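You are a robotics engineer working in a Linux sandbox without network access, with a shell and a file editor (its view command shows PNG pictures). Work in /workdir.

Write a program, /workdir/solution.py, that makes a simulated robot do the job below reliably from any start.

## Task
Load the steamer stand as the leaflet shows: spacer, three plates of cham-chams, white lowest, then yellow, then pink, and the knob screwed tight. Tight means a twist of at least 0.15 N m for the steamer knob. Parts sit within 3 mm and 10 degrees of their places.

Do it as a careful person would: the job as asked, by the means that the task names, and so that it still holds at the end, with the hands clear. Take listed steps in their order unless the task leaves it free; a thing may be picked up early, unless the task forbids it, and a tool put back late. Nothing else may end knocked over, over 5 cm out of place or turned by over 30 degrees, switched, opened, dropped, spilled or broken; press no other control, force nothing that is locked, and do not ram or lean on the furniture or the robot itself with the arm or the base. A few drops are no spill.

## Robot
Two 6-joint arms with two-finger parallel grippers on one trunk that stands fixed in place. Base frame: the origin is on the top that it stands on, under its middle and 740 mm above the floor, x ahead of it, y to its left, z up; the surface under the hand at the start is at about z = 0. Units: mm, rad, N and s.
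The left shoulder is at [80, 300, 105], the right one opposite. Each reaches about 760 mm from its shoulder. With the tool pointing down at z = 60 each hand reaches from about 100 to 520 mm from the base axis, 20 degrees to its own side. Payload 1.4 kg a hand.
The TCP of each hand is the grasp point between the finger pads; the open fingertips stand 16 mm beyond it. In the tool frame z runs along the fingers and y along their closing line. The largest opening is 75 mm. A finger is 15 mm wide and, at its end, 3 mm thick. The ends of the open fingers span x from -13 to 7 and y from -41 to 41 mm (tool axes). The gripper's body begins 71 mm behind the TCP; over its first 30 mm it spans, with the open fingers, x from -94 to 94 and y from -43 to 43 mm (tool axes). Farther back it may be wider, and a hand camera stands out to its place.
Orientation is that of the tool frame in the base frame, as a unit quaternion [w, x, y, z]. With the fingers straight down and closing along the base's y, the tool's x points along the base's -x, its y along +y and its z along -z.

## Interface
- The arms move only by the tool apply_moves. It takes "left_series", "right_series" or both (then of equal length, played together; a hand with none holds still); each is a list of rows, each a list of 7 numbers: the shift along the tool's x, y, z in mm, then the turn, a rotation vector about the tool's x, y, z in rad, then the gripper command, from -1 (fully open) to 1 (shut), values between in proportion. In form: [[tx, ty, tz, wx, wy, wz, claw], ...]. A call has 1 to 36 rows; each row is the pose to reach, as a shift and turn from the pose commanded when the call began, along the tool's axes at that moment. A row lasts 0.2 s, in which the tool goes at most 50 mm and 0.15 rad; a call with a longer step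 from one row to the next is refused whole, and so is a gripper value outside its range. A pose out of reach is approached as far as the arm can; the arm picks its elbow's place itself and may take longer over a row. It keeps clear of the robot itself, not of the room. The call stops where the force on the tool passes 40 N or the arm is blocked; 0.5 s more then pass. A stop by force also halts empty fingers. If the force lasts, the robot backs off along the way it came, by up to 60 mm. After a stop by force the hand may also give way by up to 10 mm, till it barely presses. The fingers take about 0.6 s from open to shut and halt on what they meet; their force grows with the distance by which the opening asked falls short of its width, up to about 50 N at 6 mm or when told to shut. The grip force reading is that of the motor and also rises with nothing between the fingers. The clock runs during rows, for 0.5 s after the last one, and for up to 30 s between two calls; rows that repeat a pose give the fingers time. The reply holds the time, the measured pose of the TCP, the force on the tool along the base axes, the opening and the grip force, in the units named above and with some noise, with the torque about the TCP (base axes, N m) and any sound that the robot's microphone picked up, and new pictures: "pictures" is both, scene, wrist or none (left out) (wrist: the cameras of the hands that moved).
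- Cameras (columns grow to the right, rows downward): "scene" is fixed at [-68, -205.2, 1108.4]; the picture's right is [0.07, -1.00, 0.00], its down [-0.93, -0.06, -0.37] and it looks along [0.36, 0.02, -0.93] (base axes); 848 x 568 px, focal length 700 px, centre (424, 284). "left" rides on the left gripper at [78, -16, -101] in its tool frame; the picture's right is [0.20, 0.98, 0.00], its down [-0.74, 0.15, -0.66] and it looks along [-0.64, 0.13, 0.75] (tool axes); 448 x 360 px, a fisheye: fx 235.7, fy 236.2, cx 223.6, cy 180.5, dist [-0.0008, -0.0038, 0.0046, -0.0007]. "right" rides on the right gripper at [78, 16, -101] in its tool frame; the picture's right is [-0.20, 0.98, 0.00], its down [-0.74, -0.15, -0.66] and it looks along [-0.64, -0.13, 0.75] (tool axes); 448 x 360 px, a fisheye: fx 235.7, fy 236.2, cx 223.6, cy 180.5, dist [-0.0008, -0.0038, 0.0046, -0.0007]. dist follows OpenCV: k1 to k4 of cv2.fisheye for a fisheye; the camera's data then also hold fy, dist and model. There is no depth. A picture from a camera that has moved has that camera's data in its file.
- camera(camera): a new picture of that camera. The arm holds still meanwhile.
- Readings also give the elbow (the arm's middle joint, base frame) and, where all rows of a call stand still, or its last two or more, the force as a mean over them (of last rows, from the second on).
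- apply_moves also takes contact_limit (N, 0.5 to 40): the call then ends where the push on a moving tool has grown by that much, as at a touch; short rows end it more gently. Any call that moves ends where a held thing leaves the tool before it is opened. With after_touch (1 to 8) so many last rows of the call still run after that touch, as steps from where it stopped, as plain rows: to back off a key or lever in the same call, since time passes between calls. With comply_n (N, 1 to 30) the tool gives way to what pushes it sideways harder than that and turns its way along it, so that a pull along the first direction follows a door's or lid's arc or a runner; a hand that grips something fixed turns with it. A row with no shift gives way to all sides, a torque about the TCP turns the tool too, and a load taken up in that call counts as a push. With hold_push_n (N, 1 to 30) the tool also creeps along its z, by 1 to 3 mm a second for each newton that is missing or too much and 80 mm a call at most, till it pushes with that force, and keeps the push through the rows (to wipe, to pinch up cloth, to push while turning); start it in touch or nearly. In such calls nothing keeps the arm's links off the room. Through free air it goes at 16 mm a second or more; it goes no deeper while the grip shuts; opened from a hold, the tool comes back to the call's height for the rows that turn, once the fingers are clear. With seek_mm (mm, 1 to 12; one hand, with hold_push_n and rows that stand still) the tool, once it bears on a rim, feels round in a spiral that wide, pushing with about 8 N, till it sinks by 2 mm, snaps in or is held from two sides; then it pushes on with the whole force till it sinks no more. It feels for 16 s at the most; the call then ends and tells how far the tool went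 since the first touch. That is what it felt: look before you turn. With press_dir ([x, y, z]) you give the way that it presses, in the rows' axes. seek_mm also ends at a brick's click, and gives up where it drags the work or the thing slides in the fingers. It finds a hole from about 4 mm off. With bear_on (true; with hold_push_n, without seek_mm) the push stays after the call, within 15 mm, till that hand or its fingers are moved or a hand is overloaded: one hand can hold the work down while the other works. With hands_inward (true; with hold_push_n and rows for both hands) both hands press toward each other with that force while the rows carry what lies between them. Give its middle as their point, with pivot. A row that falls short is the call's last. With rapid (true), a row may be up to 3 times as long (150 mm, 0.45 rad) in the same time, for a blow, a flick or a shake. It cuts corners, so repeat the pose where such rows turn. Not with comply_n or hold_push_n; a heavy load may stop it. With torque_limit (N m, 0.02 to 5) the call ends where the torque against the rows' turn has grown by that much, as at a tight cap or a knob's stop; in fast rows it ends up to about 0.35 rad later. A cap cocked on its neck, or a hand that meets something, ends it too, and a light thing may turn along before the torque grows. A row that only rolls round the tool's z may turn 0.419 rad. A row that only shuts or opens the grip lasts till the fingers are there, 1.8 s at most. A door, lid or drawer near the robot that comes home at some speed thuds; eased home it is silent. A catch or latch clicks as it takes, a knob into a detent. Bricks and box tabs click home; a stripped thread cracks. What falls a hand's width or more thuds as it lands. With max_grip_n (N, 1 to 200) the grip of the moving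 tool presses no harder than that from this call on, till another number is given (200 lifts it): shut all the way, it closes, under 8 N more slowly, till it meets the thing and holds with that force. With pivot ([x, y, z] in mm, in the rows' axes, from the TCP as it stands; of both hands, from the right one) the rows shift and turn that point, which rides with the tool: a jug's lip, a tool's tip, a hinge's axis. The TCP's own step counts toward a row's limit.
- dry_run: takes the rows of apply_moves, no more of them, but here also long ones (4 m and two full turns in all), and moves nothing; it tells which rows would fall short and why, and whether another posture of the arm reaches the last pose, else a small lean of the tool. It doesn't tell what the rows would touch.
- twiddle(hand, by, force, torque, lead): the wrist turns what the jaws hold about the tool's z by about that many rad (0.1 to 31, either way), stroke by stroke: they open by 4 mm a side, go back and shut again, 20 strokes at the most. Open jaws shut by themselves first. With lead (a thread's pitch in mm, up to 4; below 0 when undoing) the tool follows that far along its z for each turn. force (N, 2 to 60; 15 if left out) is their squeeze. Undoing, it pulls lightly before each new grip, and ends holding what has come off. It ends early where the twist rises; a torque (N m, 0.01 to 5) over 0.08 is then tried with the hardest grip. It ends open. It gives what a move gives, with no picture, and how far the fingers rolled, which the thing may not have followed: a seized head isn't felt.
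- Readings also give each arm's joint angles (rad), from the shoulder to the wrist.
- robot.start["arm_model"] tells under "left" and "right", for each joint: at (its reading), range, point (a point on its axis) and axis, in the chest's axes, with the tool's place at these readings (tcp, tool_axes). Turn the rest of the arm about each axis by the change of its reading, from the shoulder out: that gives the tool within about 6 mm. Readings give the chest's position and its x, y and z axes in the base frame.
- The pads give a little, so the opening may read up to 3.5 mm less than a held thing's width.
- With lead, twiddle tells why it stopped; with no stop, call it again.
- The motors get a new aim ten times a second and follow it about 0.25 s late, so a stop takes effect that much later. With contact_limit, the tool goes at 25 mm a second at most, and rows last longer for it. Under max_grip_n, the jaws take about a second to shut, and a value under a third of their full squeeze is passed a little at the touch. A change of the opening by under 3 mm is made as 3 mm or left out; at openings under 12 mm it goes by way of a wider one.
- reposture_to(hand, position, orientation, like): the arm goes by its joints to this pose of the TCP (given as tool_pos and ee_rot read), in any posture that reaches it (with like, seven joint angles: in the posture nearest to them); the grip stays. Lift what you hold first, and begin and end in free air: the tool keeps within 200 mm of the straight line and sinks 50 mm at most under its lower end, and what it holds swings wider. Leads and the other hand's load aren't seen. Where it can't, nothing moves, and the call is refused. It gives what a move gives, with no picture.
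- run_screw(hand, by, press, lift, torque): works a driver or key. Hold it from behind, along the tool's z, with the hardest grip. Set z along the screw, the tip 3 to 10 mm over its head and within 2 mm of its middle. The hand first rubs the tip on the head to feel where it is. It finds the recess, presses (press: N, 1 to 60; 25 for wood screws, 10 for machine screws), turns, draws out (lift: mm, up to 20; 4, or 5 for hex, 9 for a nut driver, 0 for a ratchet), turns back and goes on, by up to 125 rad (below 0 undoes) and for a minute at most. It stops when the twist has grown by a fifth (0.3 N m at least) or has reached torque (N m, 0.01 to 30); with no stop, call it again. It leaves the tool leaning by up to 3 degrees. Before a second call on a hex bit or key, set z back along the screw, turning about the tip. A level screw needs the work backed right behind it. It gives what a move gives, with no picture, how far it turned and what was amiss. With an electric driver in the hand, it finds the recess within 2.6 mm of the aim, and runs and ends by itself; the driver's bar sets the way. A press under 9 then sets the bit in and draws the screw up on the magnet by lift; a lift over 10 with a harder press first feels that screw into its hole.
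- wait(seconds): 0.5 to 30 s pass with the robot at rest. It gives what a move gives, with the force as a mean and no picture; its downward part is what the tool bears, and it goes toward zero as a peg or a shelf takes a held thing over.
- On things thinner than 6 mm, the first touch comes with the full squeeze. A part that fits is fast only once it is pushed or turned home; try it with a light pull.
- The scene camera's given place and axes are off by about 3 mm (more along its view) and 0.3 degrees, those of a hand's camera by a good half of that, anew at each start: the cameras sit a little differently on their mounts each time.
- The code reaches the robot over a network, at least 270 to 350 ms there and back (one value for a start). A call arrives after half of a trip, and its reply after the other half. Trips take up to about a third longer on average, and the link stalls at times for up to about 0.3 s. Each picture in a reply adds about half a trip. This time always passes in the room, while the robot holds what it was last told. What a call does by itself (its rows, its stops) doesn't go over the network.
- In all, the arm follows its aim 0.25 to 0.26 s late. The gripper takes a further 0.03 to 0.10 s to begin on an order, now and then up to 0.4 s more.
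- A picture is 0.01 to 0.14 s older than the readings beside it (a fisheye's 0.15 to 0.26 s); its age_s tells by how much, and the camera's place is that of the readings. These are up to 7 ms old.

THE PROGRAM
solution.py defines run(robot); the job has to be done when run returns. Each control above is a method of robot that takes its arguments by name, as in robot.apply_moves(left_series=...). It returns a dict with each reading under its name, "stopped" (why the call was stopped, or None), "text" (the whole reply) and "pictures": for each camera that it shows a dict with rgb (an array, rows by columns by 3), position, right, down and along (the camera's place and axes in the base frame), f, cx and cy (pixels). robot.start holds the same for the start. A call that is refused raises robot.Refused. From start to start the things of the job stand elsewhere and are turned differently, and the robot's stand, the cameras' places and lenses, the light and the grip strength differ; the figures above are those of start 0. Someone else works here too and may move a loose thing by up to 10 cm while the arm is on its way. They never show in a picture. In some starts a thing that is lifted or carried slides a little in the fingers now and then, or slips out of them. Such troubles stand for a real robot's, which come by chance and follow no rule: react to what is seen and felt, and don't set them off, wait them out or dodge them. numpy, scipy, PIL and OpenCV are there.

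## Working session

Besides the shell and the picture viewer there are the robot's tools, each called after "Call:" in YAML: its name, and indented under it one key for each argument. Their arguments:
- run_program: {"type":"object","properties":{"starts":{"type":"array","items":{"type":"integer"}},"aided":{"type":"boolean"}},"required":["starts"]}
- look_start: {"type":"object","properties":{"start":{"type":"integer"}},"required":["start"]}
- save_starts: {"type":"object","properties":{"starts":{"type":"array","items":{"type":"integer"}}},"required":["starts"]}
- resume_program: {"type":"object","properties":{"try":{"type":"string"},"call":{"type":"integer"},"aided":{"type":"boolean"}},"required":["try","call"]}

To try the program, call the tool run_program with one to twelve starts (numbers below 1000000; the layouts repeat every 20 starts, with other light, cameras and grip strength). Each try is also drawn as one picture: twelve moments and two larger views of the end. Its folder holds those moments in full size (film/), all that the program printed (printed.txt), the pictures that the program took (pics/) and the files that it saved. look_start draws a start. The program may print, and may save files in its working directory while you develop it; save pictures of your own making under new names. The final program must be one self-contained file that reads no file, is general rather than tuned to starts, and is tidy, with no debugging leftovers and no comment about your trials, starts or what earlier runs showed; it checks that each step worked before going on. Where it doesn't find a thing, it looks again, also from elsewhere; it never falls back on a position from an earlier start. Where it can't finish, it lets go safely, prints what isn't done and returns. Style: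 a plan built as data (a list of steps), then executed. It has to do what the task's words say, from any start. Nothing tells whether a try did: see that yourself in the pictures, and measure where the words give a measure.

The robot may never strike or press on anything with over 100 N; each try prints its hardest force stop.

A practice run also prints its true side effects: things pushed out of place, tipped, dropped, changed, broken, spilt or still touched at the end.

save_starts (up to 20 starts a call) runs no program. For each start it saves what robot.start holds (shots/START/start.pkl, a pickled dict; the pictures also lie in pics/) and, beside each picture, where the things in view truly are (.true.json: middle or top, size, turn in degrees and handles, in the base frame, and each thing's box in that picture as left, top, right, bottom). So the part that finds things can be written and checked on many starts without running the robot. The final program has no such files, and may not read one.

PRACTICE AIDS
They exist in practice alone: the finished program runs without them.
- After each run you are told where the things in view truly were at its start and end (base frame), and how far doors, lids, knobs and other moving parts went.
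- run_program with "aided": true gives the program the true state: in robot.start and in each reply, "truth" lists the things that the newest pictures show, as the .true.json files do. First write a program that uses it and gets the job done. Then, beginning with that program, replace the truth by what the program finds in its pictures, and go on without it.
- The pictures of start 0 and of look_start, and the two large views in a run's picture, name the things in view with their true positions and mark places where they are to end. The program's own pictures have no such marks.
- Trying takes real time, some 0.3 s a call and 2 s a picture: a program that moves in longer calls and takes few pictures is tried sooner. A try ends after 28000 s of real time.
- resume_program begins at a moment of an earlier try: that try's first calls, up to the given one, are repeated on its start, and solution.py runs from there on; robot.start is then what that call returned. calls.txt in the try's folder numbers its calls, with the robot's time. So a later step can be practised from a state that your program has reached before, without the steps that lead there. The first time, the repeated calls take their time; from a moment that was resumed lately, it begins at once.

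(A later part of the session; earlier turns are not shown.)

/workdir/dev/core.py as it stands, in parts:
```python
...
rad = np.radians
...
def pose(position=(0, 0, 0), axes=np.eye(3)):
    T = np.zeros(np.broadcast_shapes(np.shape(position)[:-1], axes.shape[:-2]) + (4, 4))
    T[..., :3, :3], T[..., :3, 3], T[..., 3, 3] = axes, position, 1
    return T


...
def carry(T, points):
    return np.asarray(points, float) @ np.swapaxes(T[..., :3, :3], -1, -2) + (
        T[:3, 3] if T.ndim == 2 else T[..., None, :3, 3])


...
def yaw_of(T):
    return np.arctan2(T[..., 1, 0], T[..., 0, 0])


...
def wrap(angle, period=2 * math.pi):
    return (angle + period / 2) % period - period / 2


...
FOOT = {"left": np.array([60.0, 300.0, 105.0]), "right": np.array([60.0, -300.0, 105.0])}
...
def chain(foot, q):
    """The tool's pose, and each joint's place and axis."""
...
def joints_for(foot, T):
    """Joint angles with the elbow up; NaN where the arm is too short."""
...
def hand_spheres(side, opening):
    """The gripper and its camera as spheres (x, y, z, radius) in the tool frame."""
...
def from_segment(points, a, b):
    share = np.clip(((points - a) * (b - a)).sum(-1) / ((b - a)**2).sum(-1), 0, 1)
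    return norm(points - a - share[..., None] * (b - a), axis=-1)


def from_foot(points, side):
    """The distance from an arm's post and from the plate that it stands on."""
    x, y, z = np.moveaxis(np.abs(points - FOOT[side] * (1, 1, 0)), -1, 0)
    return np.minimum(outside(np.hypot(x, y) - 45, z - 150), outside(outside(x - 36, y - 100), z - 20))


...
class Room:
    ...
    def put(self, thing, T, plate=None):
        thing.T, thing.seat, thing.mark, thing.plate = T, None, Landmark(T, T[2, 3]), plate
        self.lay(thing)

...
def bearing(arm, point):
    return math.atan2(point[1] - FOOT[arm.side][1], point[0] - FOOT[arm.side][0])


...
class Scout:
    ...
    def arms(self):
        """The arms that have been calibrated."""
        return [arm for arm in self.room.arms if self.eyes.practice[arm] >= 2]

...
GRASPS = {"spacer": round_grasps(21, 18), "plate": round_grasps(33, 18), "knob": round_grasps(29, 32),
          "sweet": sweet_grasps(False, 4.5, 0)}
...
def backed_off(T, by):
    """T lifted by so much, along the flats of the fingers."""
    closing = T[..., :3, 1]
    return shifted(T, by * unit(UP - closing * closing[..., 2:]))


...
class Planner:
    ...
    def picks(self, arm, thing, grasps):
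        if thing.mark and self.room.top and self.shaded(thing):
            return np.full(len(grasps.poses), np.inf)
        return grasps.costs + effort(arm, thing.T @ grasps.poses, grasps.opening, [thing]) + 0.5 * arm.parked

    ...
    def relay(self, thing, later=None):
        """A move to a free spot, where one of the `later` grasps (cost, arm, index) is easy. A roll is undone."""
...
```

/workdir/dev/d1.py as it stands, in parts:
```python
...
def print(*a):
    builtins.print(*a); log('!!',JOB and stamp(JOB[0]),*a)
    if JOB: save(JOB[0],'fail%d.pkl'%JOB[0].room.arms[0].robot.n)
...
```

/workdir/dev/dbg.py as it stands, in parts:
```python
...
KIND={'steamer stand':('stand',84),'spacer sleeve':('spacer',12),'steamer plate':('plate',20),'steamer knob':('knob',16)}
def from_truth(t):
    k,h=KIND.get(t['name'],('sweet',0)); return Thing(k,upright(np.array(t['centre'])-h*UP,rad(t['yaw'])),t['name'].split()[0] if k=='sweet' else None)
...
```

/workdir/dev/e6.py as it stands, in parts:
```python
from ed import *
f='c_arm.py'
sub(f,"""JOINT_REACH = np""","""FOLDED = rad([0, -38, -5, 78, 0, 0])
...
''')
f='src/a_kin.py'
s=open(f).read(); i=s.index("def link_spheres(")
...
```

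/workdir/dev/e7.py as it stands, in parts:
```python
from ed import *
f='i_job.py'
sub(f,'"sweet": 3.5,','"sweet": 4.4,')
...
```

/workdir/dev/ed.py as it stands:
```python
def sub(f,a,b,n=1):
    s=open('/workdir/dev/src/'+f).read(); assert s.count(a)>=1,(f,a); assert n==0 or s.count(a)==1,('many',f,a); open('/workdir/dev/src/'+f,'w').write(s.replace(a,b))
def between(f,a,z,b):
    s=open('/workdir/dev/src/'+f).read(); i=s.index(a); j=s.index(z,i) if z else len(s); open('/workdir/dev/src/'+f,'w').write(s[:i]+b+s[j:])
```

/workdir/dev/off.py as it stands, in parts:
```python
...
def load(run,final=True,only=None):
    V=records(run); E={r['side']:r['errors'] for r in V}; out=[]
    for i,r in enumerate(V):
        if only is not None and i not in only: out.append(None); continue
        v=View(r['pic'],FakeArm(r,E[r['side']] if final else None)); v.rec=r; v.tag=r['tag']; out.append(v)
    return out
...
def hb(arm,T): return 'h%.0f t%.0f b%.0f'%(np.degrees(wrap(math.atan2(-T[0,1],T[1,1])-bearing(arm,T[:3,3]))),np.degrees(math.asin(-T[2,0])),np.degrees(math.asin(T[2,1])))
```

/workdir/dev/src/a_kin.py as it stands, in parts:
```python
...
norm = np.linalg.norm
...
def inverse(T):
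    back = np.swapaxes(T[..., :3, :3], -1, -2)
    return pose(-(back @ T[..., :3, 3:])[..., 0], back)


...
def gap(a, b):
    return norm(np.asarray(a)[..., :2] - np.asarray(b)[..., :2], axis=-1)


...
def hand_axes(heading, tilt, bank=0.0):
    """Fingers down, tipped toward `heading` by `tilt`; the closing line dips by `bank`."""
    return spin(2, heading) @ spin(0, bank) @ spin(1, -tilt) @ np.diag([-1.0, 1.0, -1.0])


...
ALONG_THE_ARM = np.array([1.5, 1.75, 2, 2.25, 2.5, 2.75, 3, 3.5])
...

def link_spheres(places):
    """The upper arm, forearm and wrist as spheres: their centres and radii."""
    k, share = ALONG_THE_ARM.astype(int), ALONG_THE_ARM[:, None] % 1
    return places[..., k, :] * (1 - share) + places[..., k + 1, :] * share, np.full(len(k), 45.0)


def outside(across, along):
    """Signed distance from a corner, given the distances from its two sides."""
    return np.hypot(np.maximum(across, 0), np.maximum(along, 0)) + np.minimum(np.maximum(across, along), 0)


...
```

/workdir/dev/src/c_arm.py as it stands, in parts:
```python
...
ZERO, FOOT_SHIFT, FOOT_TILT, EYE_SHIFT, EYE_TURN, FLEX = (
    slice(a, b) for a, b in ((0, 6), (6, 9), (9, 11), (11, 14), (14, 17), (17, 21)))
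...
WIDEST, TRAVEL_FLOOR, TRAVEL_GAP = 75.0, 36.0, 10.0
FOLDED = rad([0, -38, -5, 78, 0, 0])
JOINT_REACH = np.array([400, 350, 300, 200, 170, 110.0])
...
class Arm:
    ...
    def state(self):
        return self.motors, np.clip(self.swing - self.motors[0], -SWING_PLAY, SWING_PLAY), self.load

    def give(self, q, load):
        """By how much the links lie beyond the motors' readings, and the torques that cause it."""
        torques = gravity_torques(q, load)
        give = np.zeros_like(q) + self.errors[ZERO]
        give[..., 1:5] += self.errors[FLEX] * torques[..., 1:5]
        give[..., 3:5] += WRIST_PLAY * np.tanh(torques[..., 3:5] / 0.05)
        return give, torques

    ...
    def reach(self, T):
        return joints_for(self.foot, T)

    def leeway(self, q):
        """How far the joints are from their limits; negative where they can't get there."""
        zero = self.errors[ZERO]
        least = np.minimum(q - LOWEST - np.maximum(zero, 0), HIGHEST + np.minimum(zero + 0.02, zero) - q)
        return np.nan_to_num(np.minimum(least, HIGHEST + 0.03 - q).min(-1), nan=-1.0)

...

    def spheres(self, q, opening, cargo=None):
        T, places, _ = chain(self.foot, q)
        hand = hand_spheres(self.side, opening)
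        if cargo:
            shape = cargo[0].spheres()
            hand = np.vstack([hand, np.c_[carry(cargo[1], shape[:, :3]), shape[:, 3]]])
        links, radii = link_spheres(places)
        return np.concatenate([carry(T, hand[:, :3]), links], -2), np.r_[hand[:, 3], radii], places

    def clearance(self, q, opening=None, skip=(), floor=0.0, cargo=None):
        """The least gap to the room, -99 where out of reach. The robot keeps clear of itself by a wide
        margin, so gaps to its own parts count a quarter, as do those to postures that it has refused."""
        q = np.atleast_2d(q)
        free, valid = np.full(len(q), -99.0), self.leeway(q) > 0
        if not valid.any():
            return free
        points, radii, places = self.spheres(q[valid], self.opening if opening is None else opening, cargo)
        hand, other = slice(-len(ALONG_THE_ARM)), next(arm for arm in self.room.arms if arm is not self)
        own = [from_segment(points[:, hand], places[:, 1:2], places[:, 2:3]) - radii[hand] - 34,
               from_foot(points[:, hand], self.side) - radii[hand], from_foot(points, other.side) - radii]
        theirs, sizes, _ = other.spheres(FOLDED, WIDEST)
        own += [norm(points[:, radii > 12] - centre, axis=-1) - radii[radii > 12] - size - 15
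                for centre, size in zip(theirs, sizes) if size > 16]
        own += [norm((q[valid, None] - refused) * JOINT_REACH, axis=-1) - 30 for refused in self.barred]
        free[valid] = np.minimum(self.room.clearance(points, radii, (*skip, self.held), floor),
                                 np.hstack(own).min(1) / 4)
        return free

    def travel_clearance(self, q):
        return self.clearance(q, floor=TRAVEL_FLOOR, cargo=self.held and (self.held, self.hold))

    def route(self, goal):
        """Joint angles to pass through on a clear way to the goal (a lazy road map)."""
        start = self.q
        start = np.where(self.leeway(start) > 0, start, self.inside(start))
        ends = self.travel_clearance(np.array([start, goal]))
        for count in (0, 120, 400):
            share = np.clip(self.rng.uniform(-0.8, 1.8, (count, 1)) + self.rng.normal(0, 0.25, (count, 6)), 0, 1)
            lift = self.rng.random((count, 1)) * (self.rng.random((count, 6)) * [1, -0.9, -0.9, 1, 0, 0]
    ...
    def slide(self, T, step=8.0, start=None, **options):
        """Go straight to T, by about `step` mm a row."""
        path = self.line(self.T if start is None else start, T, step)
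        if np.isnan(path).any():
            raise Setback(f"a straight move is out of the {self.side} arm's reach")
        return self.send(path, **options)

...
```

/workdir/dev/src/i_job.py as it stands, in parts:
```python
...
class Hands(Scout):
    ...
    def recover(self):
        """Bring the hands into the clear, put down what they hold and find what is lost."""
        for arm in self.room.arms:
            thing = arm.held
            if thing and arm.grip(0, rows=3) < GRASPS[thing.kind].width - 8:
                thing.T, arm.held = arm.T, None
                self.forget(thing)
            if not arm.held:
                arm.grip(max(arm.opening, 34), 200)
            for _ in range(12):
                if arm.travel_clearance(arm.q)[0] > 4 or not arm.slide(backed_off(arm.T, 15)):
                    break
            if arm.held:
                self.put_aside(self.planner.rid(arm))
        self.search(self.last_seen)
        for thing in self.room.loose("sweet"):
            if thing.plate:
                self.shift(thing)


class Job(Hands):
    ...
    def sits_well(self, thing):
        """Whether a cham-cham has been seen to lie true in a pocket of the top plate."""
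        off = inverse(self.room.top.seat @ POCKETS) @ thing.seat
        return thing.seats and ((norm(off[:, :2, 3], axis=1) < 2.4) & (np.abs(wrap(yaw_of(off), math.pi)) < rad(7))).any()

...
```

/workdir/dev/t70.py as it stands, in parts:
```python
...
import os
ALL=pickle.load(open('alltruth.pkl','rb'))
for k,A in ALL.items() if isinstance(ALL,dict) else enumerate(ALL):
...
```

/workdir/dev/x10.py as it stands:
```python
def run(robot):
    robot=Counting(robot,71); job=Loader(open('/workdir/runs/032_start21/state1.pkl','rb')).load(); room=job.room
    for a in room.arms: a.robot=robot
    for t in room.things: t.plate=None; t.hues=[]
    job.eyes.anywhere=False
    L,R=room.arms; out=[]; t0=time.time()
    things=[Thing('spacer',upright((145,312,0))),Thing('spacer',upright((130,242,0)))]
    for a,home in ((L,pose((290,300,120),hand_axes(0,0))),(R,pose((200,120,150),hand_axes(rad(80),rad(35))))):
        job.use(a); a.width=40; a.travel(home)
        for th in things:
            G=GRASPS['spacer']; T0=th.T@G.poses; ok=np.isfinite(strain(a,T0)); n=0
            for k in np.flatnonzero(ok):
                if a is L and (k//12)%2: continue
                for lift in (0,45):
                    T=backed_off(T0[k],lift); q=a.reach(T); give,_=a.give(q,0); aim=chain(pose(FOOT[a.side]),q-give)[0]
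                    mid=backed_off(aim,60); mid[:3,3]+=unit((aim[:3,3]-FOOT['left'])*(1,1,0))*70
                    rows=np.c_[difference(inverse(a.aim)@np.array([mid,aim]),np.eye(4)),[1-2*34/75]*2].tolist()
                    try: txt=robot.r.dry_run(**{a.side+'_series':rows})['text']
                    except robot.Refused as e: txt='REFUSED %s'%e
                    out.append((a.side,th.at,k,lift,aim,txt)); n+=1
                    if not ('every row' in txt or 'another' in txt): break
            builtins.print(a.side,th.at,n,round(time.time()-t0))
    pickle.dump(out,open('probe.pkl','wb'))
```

```bash
cd /workdir/dev; cat > t73.py <<'E'
exec(open('/workdir/dev/off.py').read())
import re
D=pickle.load(open('/workdir/runs/034_start21/probe.pkl','rb')); G=GRASPS['spacer']
rows=[]
for side,at,k,lift,aim,t in D:
    if side!='left': continue
    ok='every row' in t or 'another' in t
    if not ok and 'meet' not in t: continue
    q=joints_for(pose(FOOT[side]),aim); _,pl,_=chain(pose(FOOT[side]),q); H=hand_spheres(side,34); P=carry(aim,H[:,:3])
    u=from_segment(P,pl[1],pl[2])-H[:,3]-34; f=from_foot(P,side)-H[:,3]
    rows.append((min(u.min(),f.min()),ok,u.min(),H[u.argmin()],f.min(),H[f.argmin()],at[:2],k//12*7.5,k%12,lift,P[u.argmin()]))
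for r in sorted(rows,key=lambda r:-r[0]):
    if r[0]>-12: print('OK ' if r[1] else 'no ','up %.0f'%r[2],r[3].round(),'foot %.0f'%r[4],r[5].round(),*r[6:10],r[10].round())
E
python3 t73.py
```

```text
OK  up 22 [ -2.  27. -30.  13.] foot 23 [ 6. 19. 14.  2.] [130. 242.] 0.0 2 45 [141. 268.  92.]
OK  up 22 [  85.  -17. -109.   23.] foot 19 [ 6. 19. 14.  2.] [130. 242.] 0.0 1 45 [113. 221. 200.]
OK  up 18 [  85.  -17. -109.   23.] foot 17 [  85.  -17. -109.   23.] [130. 242.] 0.0 2 0 [ 91. 221. 152.]
OK  up 17 [ -2.  27. -30.  13.] foot 17 [ 6. 19. 14.  2.] [130. 242.] 15.0 1 45 [136. 274.  87.]
OK  up 20 [  85.  -17. -109.   23.] foot 16 [ 6. 19. 14.  2.] [130. 242.] 0.0 0 45 [136. 222. 199.]
OK  up 16 [ -5.  30. -42.  17.] foot 25 [ -5.  30. -42.  17.] [130. 242.] 0.0 3 45 [141. 269. 108.]
OK  up 18 [  85.  -17. -109.   23.] foot 14 [  6. -19.  14.   2.] [130. 242.] 0.0 1 0 [113. 221. 155.]
OK  up 19 [ -2.  27. -30.  13.] foot 14 [ 6. 19. 14.  2.] [130. 242.] 15.0 0 45 [138. 275.  83.]
OK  up 24 [ -8.  28. -72.  21.] foot 13 [ 6. 19. 14.  2.] [130. 242.] 15.0 2 0 [153. 278.  83.]
OK  up 13 [ -5.  30. -42.  17.] foot 19 [  85.  -17. -109.   23.] [145. 312.] 45.0 3 45 [129. 348. 108.]
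OK  up 13 [  85.  -17. -109.   23.] foot 23 [ 6. 19. 14.  2.] [130. 242.] 345.0 1 45 [109. 224. 200.]
OK  up 13 [  85.  -17. -109.   23.] foot 16 [ 6. 19. 14.  2.] [145. 312.] 45.0 2 45 [129. 276. 196.]
OK  up 13 [ -5.  30. -42.  17.] foot 20 [ 6. 19. 14.  2.] [130. 242.] 15.0 2 45 [140. 276. 101.]
OK  up 12 [  85.  -17. -109.   23.] foot 27 [ 6. 19. 14.  2.] [130. 242.] 345.0 2 45 [ 88. 229. 198.]
OK  up 12 [  85.  -17. -109.   23.] foot 12 [ 6. 19. 14.  2.] [145. 312.] 45.0 1 45 [144. 292. 199.]
OK  up 20 [  85.  -17. -109.   23.] foot 12 [  85.  -17. -109.   23.] [130. 242.] 0.0 3 0 [ 63. 220. 143.]
OK  up 12 [  85.  -17. -109.   23.] foot 20 [  85.  -17. -109.   23.] [130. 242.] 345.0 3 45 [ 61. 236. 188.]
no  up 11 [ -8.  28. -72.  21.] foot 16 [ -5.  30. -42.  17.] [130. 242.] 15.0 3 0 [140. 273.  91.]
OK  up 17 [  85.  -17. -109.   23.] foot 11 [ 6. 19. 14.  2.] [145. 312.] 60.0 2 0 [137. 275. 151.]
OK  up 20 [  85.  -17. -109.   23.] foot 11 [  6. -19.  14.   2.] [130. 242.] 0.0 0 0 [135. 221. 154.]
no  up 10 [ -2.  27. -30.  13.] foot 12 [ 6. 19. 14.  2.] [145. 312.] 60.0 2 45 [121. 344.  92.]
OK  up 10 [  85.  -17. -109.   23.] foot 11 [  6. -19.  14.   2.] [130. 242.] 345.0 1 0 [108. 224. 155.]
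OK  up 27 [  85.  -17. -109.   23.] foot 10 [ 6. 19. 14.  2.] [130. 242.] 15.0 1 0 [118. 220. 155.]
no  up 13 [ -8.  28. -72.  21.] foot 9 [ 6. 19. 14.  2.] [130. 242.] 30.0 2 0 [143. 285.  83.]
OK  up 12 [  85.  -17. -109.   23.] foot 9 [ 6. 19. 14.  2.] [145. 312.] 45.0 0 45 [160. 308. 198.]
no  up 9 [ -8.  28. -72.  21.] foot 12 [  85.  -17. -109.   23.] [145. 312.] 60.0 3 0 [125. 350.  92.]
OK  up 11 [  85.  -17. -109.   23.] foot 9 [ 6. 19. 14.  2.] [145. 312.] 45.0 0 0 [159. 308. 153.]
no  up 12 [ -8.  28. -72.  21.] foot 8 [ -2.  27. -30.  13.] [145. 312.] 75.0 2 0 [119. 360.  84.]
OK  up 16 [  85.  -17. -109.   23.] foot 8 [ 6. 19. 14.  2.] [145. 312.] 60.0 1 0 [148. 295. 154.]
OK  up 8 [  85.  -17. -109.   23.] foot 12 [ 6. 19. 14.  2.] [145. 312.] 45.0 1 0 [143. 292. 154.]
OK  up 14 [  85.  -17. -109.   23.] foot 7 [  6. -19.  14.   2.] [130. 242.] 345.0 0 0 [130. 218. 154.]
no  up 7 [ -8.  28. -72.  21.] foot 15 [  85.  -17. -109.   23.] [130. 242.] 0.0 4 0 [134. 266.  97.]
OK  up 25 [  85.  -17. -109.   23.] foot 6 [ 6. 19. 14.  2.] [130. 242.] 15.0 0 0 [139. 226. 154.]
no  up 6 [ -5.  30. -42.  17.] foot 13 [ -2.  27. -30.  13.] [130. 242.] 30.0 1 45 [134. 283.  96.]
OK  up 22 [ -8.  28. -72.  21.] foot 6 [ 6. 19. 14.  2.] [145. 312.] 75.0 1 0 [120. 369.  76.]
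OK  up 6 [  85.  -17. -109.   23.] foot 8 [  85.  -17. -109.   23.] [130. 242.] 345.0 2 0 [ 87. 229. 152.]
OK  up 16 [  1.  24. -18.   9.] foot 6 [ 6. 19. 14.  2.] [145. 312.] 60.0 0 45 [120. 339.  76.]
OK  up 22 [ -8.  28. -72.  21.] foot 6 [ 6. 19. 14.  2.] [130. 242.] 30.0 1 0 [150. 290.  75.]
OK  up 6 [  85.  -17. -109.   23.] foot 14 [ 6. 19. 14.  2.] [145. 312.] 30.0 0 45 [159. 301. 199.]
OK  up 5 [  85.  -17. -109.   23.] foot 14 [ 6. 19. 14.  2.] [145. 312.] 30.0 0 0 [158. 302. 154.]
OK  up 8 [  85.  -17. -109.   23.] foot 5 [  6. -19.  14.   2.] [130. 242.] 330.0 0 0 [124. 216. 155.]
OK  up 16 [  85.  -17. -109.   23.] foot 5 [ 6. 19. 14.  2.] [145. 312.] 60.0 0 0 [159. 314. 153.]
OK  up 5 [  85.  -17. -109.   23.] foot 4 [  85.  -17. -109.   23.] [145. 312.] 45.0 2 0 [128. 276. 151.]
OK  up 4 [  85.  -17. -109.   23.] foot 17 [ 6. 19. 14.  2.] [145. 312.] 30.0 1 45 [139. 290. 200.]
no  up 21 [  85.  -17. -109.   23.] foot 4 [ 6. 19. 14.  2.] [145. 312.] 75.0 0 0 [157. 320. 153.]
OK  up 3 [  85.  -17. -109.   23.] foot 4 [  6. -19.  14.   2.] [130. 242.] 315.0 0 0 [117. 216. 155.]
no  up 2 [ -8.  28. -72.  21.] foot 7 [ -5.  30. -42.  17.] [130. 242.] 30.0 3 0 [132. 276.  91.]
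OK  up 29 [  85.  -17. -109.   23.] foot 2 [ 6. 19. 14.  2.] [130. 242.] 30.0 0 0 [142. 232. 153.]
OK  up 1 [  85.  -17. -109.   23.] foot 8 [  6. -19.  14.   2.] [130. 242.] 330.0 1 0 [104. 227. 156.]
no  up 10 [ -8.  28. -72.  21.] foot 1 [ -5.  30. -42.  17.] [130. 242.] 45.0 1 0 [136. 297.  75.]
no  up 1 [ -8.  28. -72.  21.] foot 1 [  85.  -17. -109.   23.] [130. 242.] 345.0 5 0 [126. 265.  99.]
no  up 1 [ -8. -28. -72.  21.] foot 2 [  85.  -17. -109.   23.] [130. 242.] 255.0 4 0 [ 94. 233.  97.]
no  up 3 [ -8.  28. -72.  21.] foot 0 [  85.  -17. -109.   23.] [145. 312.] 45.0 4 0 [126. 341.  97.]
no  up 2 [ -8.  28. -72.  21.] foot 0 [ -5.  30. -42.  17.] [130. 242.] 45.0 2 0 [131. 289.  83.]
no  up 0 [ -8.  28. -72.  21.] foot 8 [ -8.  28. -72.  21.] [130. 242.] 15.0 4 0 [127. 268.  96.]
no  up -1 [ -8.  28. -72.  21.] foot 4 [ -5.  30. -42.  17.] [145. 312.] 75.0 3 0 [116. 346.  92.]
OK  up 19 [ -8.  28. -72.  21.] foot -1 [ 6. 19. 14.  2.] [130. 242.] 45.0 0 0 [141. 303.  65.]
OK  up -1 [  85.  -17. -109.   23.] foot 20 [ 6. 19. 14.  2.] [145. 312.] 15.0 0 0 [155. 296. 154.]
OK  up -1 [  85.  -17. -109.   23.] foot 11 [  85.  -17. -109.   23.] [145. 312.] 30.0 1 0 [139. 290. 155.]
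OK  up -1 [  85.  -17. -109.   23.] foot 20 [ 6. 19. 14.  2.] [145. 312.] 15.0 0 45 [156. 296. 199.]
no  up -1 [ -5.  30. -42.  17.] foot 3 [ -5.  30. -42.  17.] [130. 242.] 45.0 0 45 [124. 289.  90.]
no  up 1 [ -8.  28. -72.  21.] foot -2 [ -5.  30. -42.  17.] [145. 312.] 90.0 2 0 [107. 354.  84.]
OK  up 6 [  85.  -17. -109.   23.] foot -3 [  85.  -17. -109.   23.] [145. 312.] 45.0 3 0 [109. 257. 142.]
no  up 4 [ -8. -28. -72.  21.] foot -3 [-22. -20.   0.   3.] [130. 242.] 240.0 3 0 [ 86. 227.  93.]
OK  up 3 [  85.  -17. -109.   23.] foot -4 [  85.  -17. -109.   23.] [130. 242.] 345.0 3 0 [ 60. 236. 143.]
no  up -4 [ -8. -28. -72.  21.] foot -2 [-22. -20.   0.   3.] [130. 242.] 225.0 3 0 [ 84. 236.  94.]
no  up -4 [ -8.  28. -72.  21.] foot 4 [ -8.  28. -72.  21.] [145. 312.] 60.0 4 0 [120. 337.  97.]
no  up -5 [ -8.  28. -72.  21.] foot 3 [ -8.  28. -72.  21.] [130. 242.] 0.0 5 0 [119. 264.  98.]
no  up 5 [  85.  -17. -109.   23.] foot -5 [  85.  -17. -109.   23.] [130. 242.] 345.0 4 0 [ 38. 241. 129.]
no  up -5 [ -8. -28. -72.  21.] foot 2 [-16. -19.   6.   2.] [130. 242.] 240.0 4 0 [ 95. 240.  98.]
no  up -6 [ -8.  28. -72.  21.] foot -1 [ -5.  30. -42.  17.] [130. 242.] 45.0 3 0 [122. 278.  91.]
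no  up -6 [ -8.  28. -72.  21.] foot 2 [ -8.  28. -72.  21.] [130. 242.] 30.0 4 0 [120. 267.  96.]
no  up -6 [  85.  -17. -109.   23.] foot 6 [  6. -19.  14.   2.] [130. 242.] 315.0 1 0 [102. 232. 156.]
no  up -6 [  85.  -17. -109.   23.] foot -1 [  85.  -17. -109.   23.] [130. 242.] 330.0 2 0 [ 85. 238. 153.]
no  up 2 [ -8. -28. -72.  21.] foot -6 [  85.  -17. -109.   23.] [145. 312.] 285.0 2 0 [122. 263.  84.]
no  up -7 [  85.  -17. -109.   23.] foot -5 [  85.  -17. -109.   23.] [145. 312.] 30.0 2 0 [119. 279. 152.]
no  up -5 [ -8. -28. -72.  21.] foot -7 [  85.  -17. -109.   23.] [130. 242.] 270.0 5 0 [ 97. 242.  98.]
no  up -7 [  85.  -17. -109.   23.] foot -6 [-20. -24. -18.   9.] [130. 242.] 270.0 0 0 [101. 223. 157.]
no  up -1 [ -8. -28. -72.  21.] foot -7 [  85.  -17. -109.   23.] [145. 312.] 300.0 3 0 [128. 275.  92.]
no  up 0 [ -8. -28. -72.  21.] foot -8 [ -5. -30. -42.  17.] [145. 312.] 270.0 1 0 [110. 258.  76.]
no  up 4 [  85.  -17. -109.   23.] foot -8 [-31. -21.  -8.   5.] [130. 242.] 240.0 2 0 [119. 273. 156.]
no  up 5 [ -8. -28. -72.  21.] foot -8 [-22. -20.   0.   3.] [130. 242.] 225.0 2 0 [ 72. 226.  86.]
no  up -7 [  85.  -17. -109.   23.] foot -8 [  85.  -17. -109.   23.] [145. 312.] 285.0 1 0 [116. 311. 158.]
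no  up -8 [ -8. -28. -72.  21.] foot -9 [ -5. -30. -42.  17.] [145. 312.] 270.0 2 0 [111. 268.  84.]
no  up -5 [ -8. -28. -72.  21.] foot -9 [-22. -20.   0.   3.] [130. 242.] 210.0 2 0 [ 71. 238.  86.]
no  up -9 [ -8. -28. -72.  21.] foot -2 [ -8. -28. -72.  21.] [130. 242.] 225.0 4 0 [ 97. 247.  98.]
no  up -8 [ -8.  28. -72.  21.] foot -9 [ -5.  30. -42.  17.] [130. 242.] 60.0 2 0 [118. 291.  83.]
no  up -9 [ -8. -28. -72.  21.] foot -4 [ -5. -30. -42.  17.] [145. 312.] 285.0 3 0 [120. 278.  92.]
no  up -9 [ -8.  28. -72.  21.] foot -1 [ -8.  28. -72.  21.] [130. 242.] 15.0 5 0 [113. 261.  98.]
no  up -9 [  85.  -17. -109.   23.] foot 6 [  85.  -17. -109.   23.] [145. 312.] 15.0 1 0 [133. 290. 155.]
no  up -9 [ -8.  28. -72.  21.] foot -3 [ -8.  28. -72.  21.] [130. 242.] 345.0 6 0 [113. 266.  98.]
no  up -9 [ -8.  28. -72.  21.] foot -1 [ -8.  28. -72.  21.] [130. 242.] 45.0 5 0 [102. 251.  97.]
no  up -9 [-31.  28. -72.  21.] foot -1 [-31.  28. -72.  21.] [130. 242.] 45.0 6 0 [107. 255. 104.]
no  up -9 [ -8.  28. -72.  21.] foot -3 [-31.  28. -72.  21.] [130. 242.] 30.0 7 0 [ 85. 242.  92.]
no  up 1 [  85.  -17. -109.   23.] foot -9 [  85.  -17. -109.   23.] [130. 242.] 255.0 3 0 [119. 299. 146.]
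no  up -9 [ -8. -28. -72.  21.] foot -5 [ -8. -28. -72.  21.] [130. 242.] 210.0 3 0 [ 86. 245.  94.]
no  up -9 [ -8.  28. -72.  21.] foot -5 [ -5.  30. -42.  17.] [145. 312.] 90.0 3 0 [109. 340.  92.]
no  up -7 [  85.  -17. -109.   23.] foot -9 [  85.  -17. -109.   23.] [130. 242.] 255.0 2 0 [110. 272. 155.]
no  up -9 [  85.  -17. -109.   23.] foot -10 [-30. -24. -18.   9.] [130. 242.] 255.0 1 0 [104. 250. 158.]
no  up -10 [ -8.  28. -72.  21.] foot -3 [ -8.  28. -72.  21.] [130. 242.] 45.0 4 0 [113. 265.  96.]
no  up -10 [ -8.  28. -72.  21.] foot -2 [ -8.  28. -72.  21.] [145. 312.] 45.0 5 0 [117. 329.  99.]
no  up -2 [ -8.  28. -72.  21.] foot -10 [ -5.  30. -42.  17.] [130. 242.] 60.0 1 0 [121. 299.  75.]
no  up -10 [ -8. -28. -72.  21.] foot -1 [ -8. -28. -72.  21.] [130. 242.] 255.0 5 0 [100. 249.  98.]
no  up -10 [  85.  -17. -109.   23.] foot -10 [  85.  -17. -109.   23.] [145. 312.] 270.0 0 0 [116. 293. 157.]
no  up -10 [ -8. -28. -72.  21.] foot -2 [ -8. -28. -72.  21.] [130. 242.] 225.0 5 0 [110. 261.  98.]
no  up 6 [ -8.  28. -72.  21.] foot -10 [ -5.  30. -42.  17.] [130. 242.] 60.0 0 0 [124. 307.  65.]
no  up -11 [ -8.  28. -72.  21.] foot -2 [ -8.  28. -72.  21.] [130. 242.] 30.0 5 0 [107. 257.  98.]
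no  up -5 [ -8. -28. -72.  21.] foot -11 [  85.  -17. -109.   23.] [145. 312.] 315.0 4 0 [128. 285.  96.]
no  up -11 [ -8.  28. -72.  21.] foot -3 [ -8.  28. -72.  21.] [145. 312.] 75.0 4 0 [114. 331.  97.]
no  up 11 [ -8.  28. -72.  21.] foot -11 [-63.  30. -42.  17.] [145. 312.] 90.0 1 0 [106. 364.  76.]
no  up -11 [ -8.  28. -72.  21.] foot -3 [ -8.  28. -72.  21.] [130. 242.] 30.0 6 0 [ 95. 248.  96.]
no  up -11 [  85.  -17. -109.   23.] foot 5 [  6. -19.  14.   2.] [130. 242.] 300.0 1 0 [100. 236. 157.]
no  up -12 [ -8. -28. -72.  21.] foot -3 [ -8. -28. -72.  21.] [130. 242.] 240.0 5 0 [104. 256.  98.]
no  up -12 [ -8.  28. -72.  21.] foot -8 [ -8.  28. -72.  21.] [130. 242.] 60.0 3 0 [113. 277.  92.]
no  up -12 [ -8. -28. -72.  21.] foot -4 [ -8. -28. -72.  21.] [145. 312.] 300.0 4 0 [121. 289.  97.]
no  up -9 [ -8.  28. -72.  21.] foot -12 [ -5.  30. -42.  17.] [145. 312.] 105.0 2 0 [ 97. 346.  84.]
```

```bash
cd /workdir/dev; cat > e1.py <<'E'
from ed import *
between('c_arm.py','    def spheres(self, q, opening, cargo=None):','    def travel_clearance','''    def clearance(self, q, opening=None, skip=(), floor=0.0, cargo=None):
        """The least gap to the room, -99 where out of reach. Gaps to what the robot forbids itself count less."""
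        q, opening = np.atleast_2d(q), self.opening if opening is None else opening
        free, valid = np.full(len(q), -99.0), self.leeway(q) > 0
        if not valid.any():
            return free
        spheres = hand_spheres(self.side, opening)
        if cargo:
            shape = cargo[0].spheres()
            spheres = np.vstack([spheres, np.c_[carry(cargo[1], shape[:, :3]), shape[:, 3]]])
        points, radii, _ = arm_spheres(self.foot, q[valid], spheres)
        own = self.own_clearance(q[valid], spheres)
        free[valid] = np.minimum(self.room.clearance(points, radii, (*skip, self.held), floor),
                                 np.where(own > 1, 2 + own / 4, own - 1))
        return free

    def own_clearance(self, q, spheres):
        """How far the arm is from where the robot, going by its readings, stops to keep clear of itself."""
        other = next(side for side in FOOT if side != self.side)
        points, radii, places = arm_spheres(pose(FOOT[self.side]), q - self.errors[ZERO], spheres)
        hand, sizes, large = points[:, :len(spheres)], spheres[:, 3] - 12 * (spheres[:, 0] > 25), radii > 12
        gaps = [from_segment(hand, places[:, 1:2], places[:, 2:3]) - sizes - 45, from_foot(hand, self.side) - sizes - 5,
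                from_foot(points, other) - radii - 35]
        gaps += [norm(points[:, large] - centre, axis=-1) - radii[large] - size - 20
                 for centre, size in zip(*arm_spheres(pose(FOOT[other]), FOLDED, hand_spheres(other, WIDEST))[:2]) if size > 16]
        gaps += [norm((q[:, None] - refused) * JOINT_REACH, axis=-1) - 30 for refused in self.barred]
        return np.hstack(gaps).min(1)

''')
between('a_kin.py','def link_spheres(','def outside(','''def arm_spheres(foot, q, spheres):
    """The centres and radii of the hand's spheres, then of those along the arm; also the joints' places."""
    T, places, _ = chain(foot, q)
    k, share = ALONG_THE_ARM.astype(int), ALONG_THE_ARM[:, None] % 1
    links = places[..., k, :] * (1 - share) + places[..., k + 1, :] * share
    return np.concatenate([carry(T, spheres[:, :3]), links], -2), np.r_[spheres[:, 3], np.full(len(k), 45.0)], places


''')
sub('i_job.py','''                if arm.travel_clearance(arm.q)[0] > 4 or not arm.slide(backed_off(arm.T, 15)):
                    break''','''                above = backed_off(arm.T, 15)
                if arm.travel_clearance(arm.q)[0] > 2 or arm.leeway(arm.reach(above)) < 0 or not arm.slide(above):
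                    break''')
E
python3 e1.py; python3 build.py dbg.py d1.py; cat >> off.py <<'E'
def upgrade(job):
    job.eyes.anywhere=getattr(job.eyes,'anywhere',True)
    for t in job.room.things: t.plate=getattr(t,'plate',None); t.hues=getattr(t,'hues',[])
    for a in job.room.arms: a.barred=[]
    return job
E
cat > t71.py <<'E'
exec(open('/workdir/dev/off.py').read())
ALL=pickle.load(open('alltruth.pkl','rb'))
for run in ('032_start21','032_start36'):
  for lay,name,p in ((1,'sleeve',(145,312)),(16,'sleeve',(130,242)),(16,'cham',(173,328)),(19,'sleeve',(156,203)),(19,'cham',(142,334)),(12,'cham',(159,229)),(19,'plate',(524,828)),(19,'plate',(133,482)),(16,'plate',(129,471)),(14,'plate',(212,255))):
    job=upgrade(state(run,1)); room=job.room; room.things=[from_truth(t) for t in ALL[lay] if t['name'] in KIND or 'cham-cham' in t['name']]; room.heights*=0; room.to_cards=room.to_cards*0+300; room.left_wall=950; room.found_at=[t.at for t in room.things]
    for t in room.things: room.put(t,t.T); t.votes[0]=50
    th=min(room.things,key=lambda t:gap(t.at,p)); a=room.arms[0]; a.opening=60; t0=time.time()
    c=job.planner.picks(a,th,GRASPS[th.kind]); m=job.planner.relay(th); s='%d %s %s n%d'%(lay,th,p,np.isfinite(c).sum())
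    if m:
        s+=' %s %s w%d cost %.1f -> %s'%(m.arm.side,hb(m.arm,th.T@m.grasp),m.width,m.cost,m.goal[:2,3]); a=m.arm
        for l,w in ((0,m.opening),(45,60)): s+=' own %.0f'%a.own_clearance(a.reach(backed_off(th.T@m.grasp,l))[None],hand_spheres(a.side,w))[0]
        a.motors=a.reach(pose((330,300*np.sign(FOOT[a.side][1]),230),hand_axes(0,.4)))-a.errors[ZERO]; g=a.reach(backed_off(th.T@m.grasp,45))
        try:
            s+=' in %d'%len(a.route(g)); a.motors=g-a.give(g,0)[0]; a.held,a.hold,a.opening=th,inverse(m.grasp),m.width
            s+=' out %d'%len(a.route(a.reach(backed_off(m.goal@m.grasp,47))))
        except Setback as e: s+=' '+str(e)
    print(s,'%.1fs'%(time.time()-t0))
E
python3 t71.py
```

```text
1 spacer (145, 312) n1 left h36 t-25 b0 w18 cost 5.8 -> [208. 312.] own 6 own 6 in 2 out 4 0.3s
16 spacer (130, 242) n10 left h32 t-12 b0 w18 cost 5.0 -> [156. 208.] own 10 own 7 in 2 out 4 0.3s
16 white cham-cham (173, 328) n20 left h-48 t-8 b-8 w24 cost 0.6 -> [208. 338.] own 19 own 22 in 2 out 4 0.6s
19 spacer (156, 203) n174 0.4s
19 yellow cham-cham (142, 334) n0 0.1s
12 pink cham-cham (159, 229) n9 left h2 t-16 b8 w24 cost 1.0 -> [182. 208.] own 12 own 22 in 2 out 4 0.4s
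19 plate (524, 828) n0 0.0s
19 plate (133, 482) n319 left h74 t35 b0 w18 cost 0.1 -> [130. 494.] own 60 own 74 in 2 out 4 0.7s
16 plate (129, 471) n308 left h53 t35 b0 w18 cost 0.2 -> [130. 494.] own 53 own 64 in 2 out 3 0.5s
14 plate (212, 255) n279 left h30 t35 b0 w18 cost 0.3 -> [260. 286.] own 26 own 35 in 2 out 3 0.6s
1 spacer (145, 312) n2 left h44 t-25 b0 w18 cost 6.8 -> [234. 338.] own 9 own 1 in 2 out 4 0.4s
16 spacer (130, 242) n11 left h24 t-12 b0 w18 cost 5.9 -> [156. 208.] own 5 own 12 in 3 out 4 0.4s
16 white cham-cham (173, 328) n17 left h-48 t-8 b-8 w24 cost 1.1 -> [208. 338.] own 17 own 21 in 2 out 3 0.4s
19 spacer (156, 203) n174 left h75 t30 b0 w18 cost 1.2 -> [156. 182.] own 21 own 15 in 3 out 3 0.5s
19 yellow cham-cham (142, 334) n0 0.0s
12 pink cham-cham (159, 229) n11 left h2 t-16 b8 w24 cost 1.3 -> [182. 208.] own 14 own 24 in 2 out 3 0.3s
19 plate (524, 828) n0 0.0s
19 plate (133, 482) n320 left h74 t35 b0 w18 cost 0.6 -> [130. 494.] own 61 own 76 in 2 out 3 0.5s
16 plate (129, 471) n317 left h53 t35 b0 w18 cost 0.7 -> [130. 494.] own 54 own 66 in 2 out 3 0.9s
14 plate (212, 255) n280 left h30 t35 b0 w18 cost 0.8 -> [260. 286.] own 25 own 35 in 2 out 3 0.5s
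```

```bash
cd /workdir/dev; cat > t74.py <<'E'
exec(open('/workdir/dev/off.py').read())
ALL=pickle.load(open('alltruth.pkl','rb'))
job=upgrade(state('032_start21',1)); room=job.room; lay=19
room.things=[from_truth(t) for t in ALL[lay] if t['name'] in KIND or 'cham-cham' in t['name']]; room.heights*=0; room.to_cards=room.to_cards*0+300; room.left_wall=950
print([t for t in ALL[19] if gap(t['centre'],(142,334))<130 or 'plate' in t['name']])
th=min(room.things,key=lambda t:gap(t.at,(142,334))); a=room.arms[0]
for t in room.things: room.put(t,t.T)
tilts=np.arange(-56,10,8); print('    ',tilts)
for h in range(-30,100,10):
    tilt=rad(tilts); axes=hand_axes(rad(h)+bearing(a,th.at)+0*tilt,tilt); on=np.c_[np.clip(2*tilt,-1,1)*2.5,0*tilt,0*tilt+11.5]; T=pose(th.at-(axes@on[...,None])[...,0],axes)
    C=np.array([a.clearance(a.reach(backed_off(T,l)),w,[th]) for l,w in ((0,44),(22,44),(45,44))])
    print('%4d skew %4.0f'%(h,np.degrees(wrap(rad(h)+bearing(a,th.at)-yaw_of(th.T),math.pi))),C[0].round(),C[1:].min(0).round())
E
python3 t74.py
```

```text
[{'name': 'steamer plate', 'centre': [133.0, 482.0, 20.0], 'size': [160.0, 160.0, 40.0], 'yaw': -173.0, 'tilt': 0, 'foot_top_z': [0.0, 40.0], 'box': [388, -53, 465, 37]}, {'name': 'white cham-cham', 'centre': [199.0, 283.0, 10.0], 'size': [46.0, 24.0, 20.0], 'yaw': -172.0, 'tilt': 0, 'foot_top_z': [0.0, 20.0], 'box': [251, -87, 281, -73]}, {'name': 'steamer plate', 'centre': [524.0, 828.0, 20.0], 'size': [160.0, 160.0, 40.0], 'yaw': -72.0, 'tilt': 0, 'foot_top_z': [0.0, 40.0], 'box': [405, 208, 458, 259]}, {'name': 'yellow cham-cham', 'centre': [142.0, 334.0, 10.0], 'size': [46.0, 24.0, 20.0], 'yaw': -72.0, 'tilt': 0, 'foot_top_z': [0.0, 20.0]}, {'name': 'steamer plate', 'centre': [591.0, 503.0, 20.0], 'size': [160.0, 160.0, 40.0],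 'yaw': -65.0, 'tilt': 0, 'foot_top_z': [0.0, 40.0], 'box': [265, 216, 358, 267]}]
     [-56 -48 -40 -32 -24 -16  -8   0   8]
 -30 skew   65 [-27. -20. -20. -20. -28. -34. -34. -34. -23.] [-22. -12. -11. -17. -23. -28. -30. -28. -24.]
 -20 skew   75 [-27. -16.  -9. -18. -29. -39. -46. -42. -36.] [-18.  -5.  -9. -16. -24. -32. -39. -42. -38.]
 -10 skew   85 [-27. -21. -11. -16. -26. -38. -50. -51. -44.] [-26. -11.  -6. -14. -22. -31. -40. -50. -54.]
   0 skew  -85 [-27. -16.  -6. -11. -21. -31. -39. -41. -40.] [-12.  -1.  -3. -10. -17. -25. -33. -39. -42.]
  10 skew  -75 [-27. -16.  -8.  -6. -15. -22. -29. -32. -28.] [-14.  -3.   3.  -5. -11. -17. -22. -25. -28.]
  20 skew  -65 [-27. -22. -15.  -4.  -7. -12. -17. -18. -14.] [-19.  -6.   4.   3.  -4.  -8. -11. -17. -14.]
  30 skew  -55 [-27. -21. -15.  -4.   2.  -2.  -5.  -4. -12.] [-15.  -4.   4.   4.   3.   3.  -2.  -4. -10.]
  40 skew  -45 [-27. -21. -15.  -4.   3.   3.   3.  -7. -17.] [-15.  -4.   4.   4.   4.   4.   2.  -6. -15.]
  50 skew  -35 [-27. -21. -15.  -4.   2.   3.  -2. -12. -21.] [-15.  -4.   3.   3.   3.  -1.  -6. -11. -19.]
  60 skew  -25 [-27. -21. -15.  -8.  -4.  -0.  -8. -17. -25.] [-15.  -8.  -2.   2.  -3.  -8. -13. -17. -23.]
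  70 skew  -15 [-27. -23. -19. -15. -12.  -6. -14. -21. -27.] [-20. -15.  -6.  -6. -11. -15. -19. -23. -26.]
  80 skew   -5 [-33. -27. -25. -20. -14. -12. -19. -25. -29.] [-26. -16. -10. -14. -18. -22. -25. -27. -29.]
  90 skew    5 [-37. -33. -28. -21. -15. -19. -24. -28. -29.] [-26. -19. -18. -22. -25. -28. -29. -30. -30.]
```

```bash
cd /workdir/dev; wc -l src/*.py; ls ../runs | tail -5
```

```text
   205 src/a_kin.py
   186 src/b_room.py
   359 src/c_arm.py
   206 src/d_view.py
   222 src/e_parts.py
   281 src/f_find.py
   173 src/g_survey.py
   200 src/h_choose.py
   356 src/i_job.py
    40 src/z_run.py
  2228 total
032_start32
032_start36
032_start39
033_start16
034_start21
```

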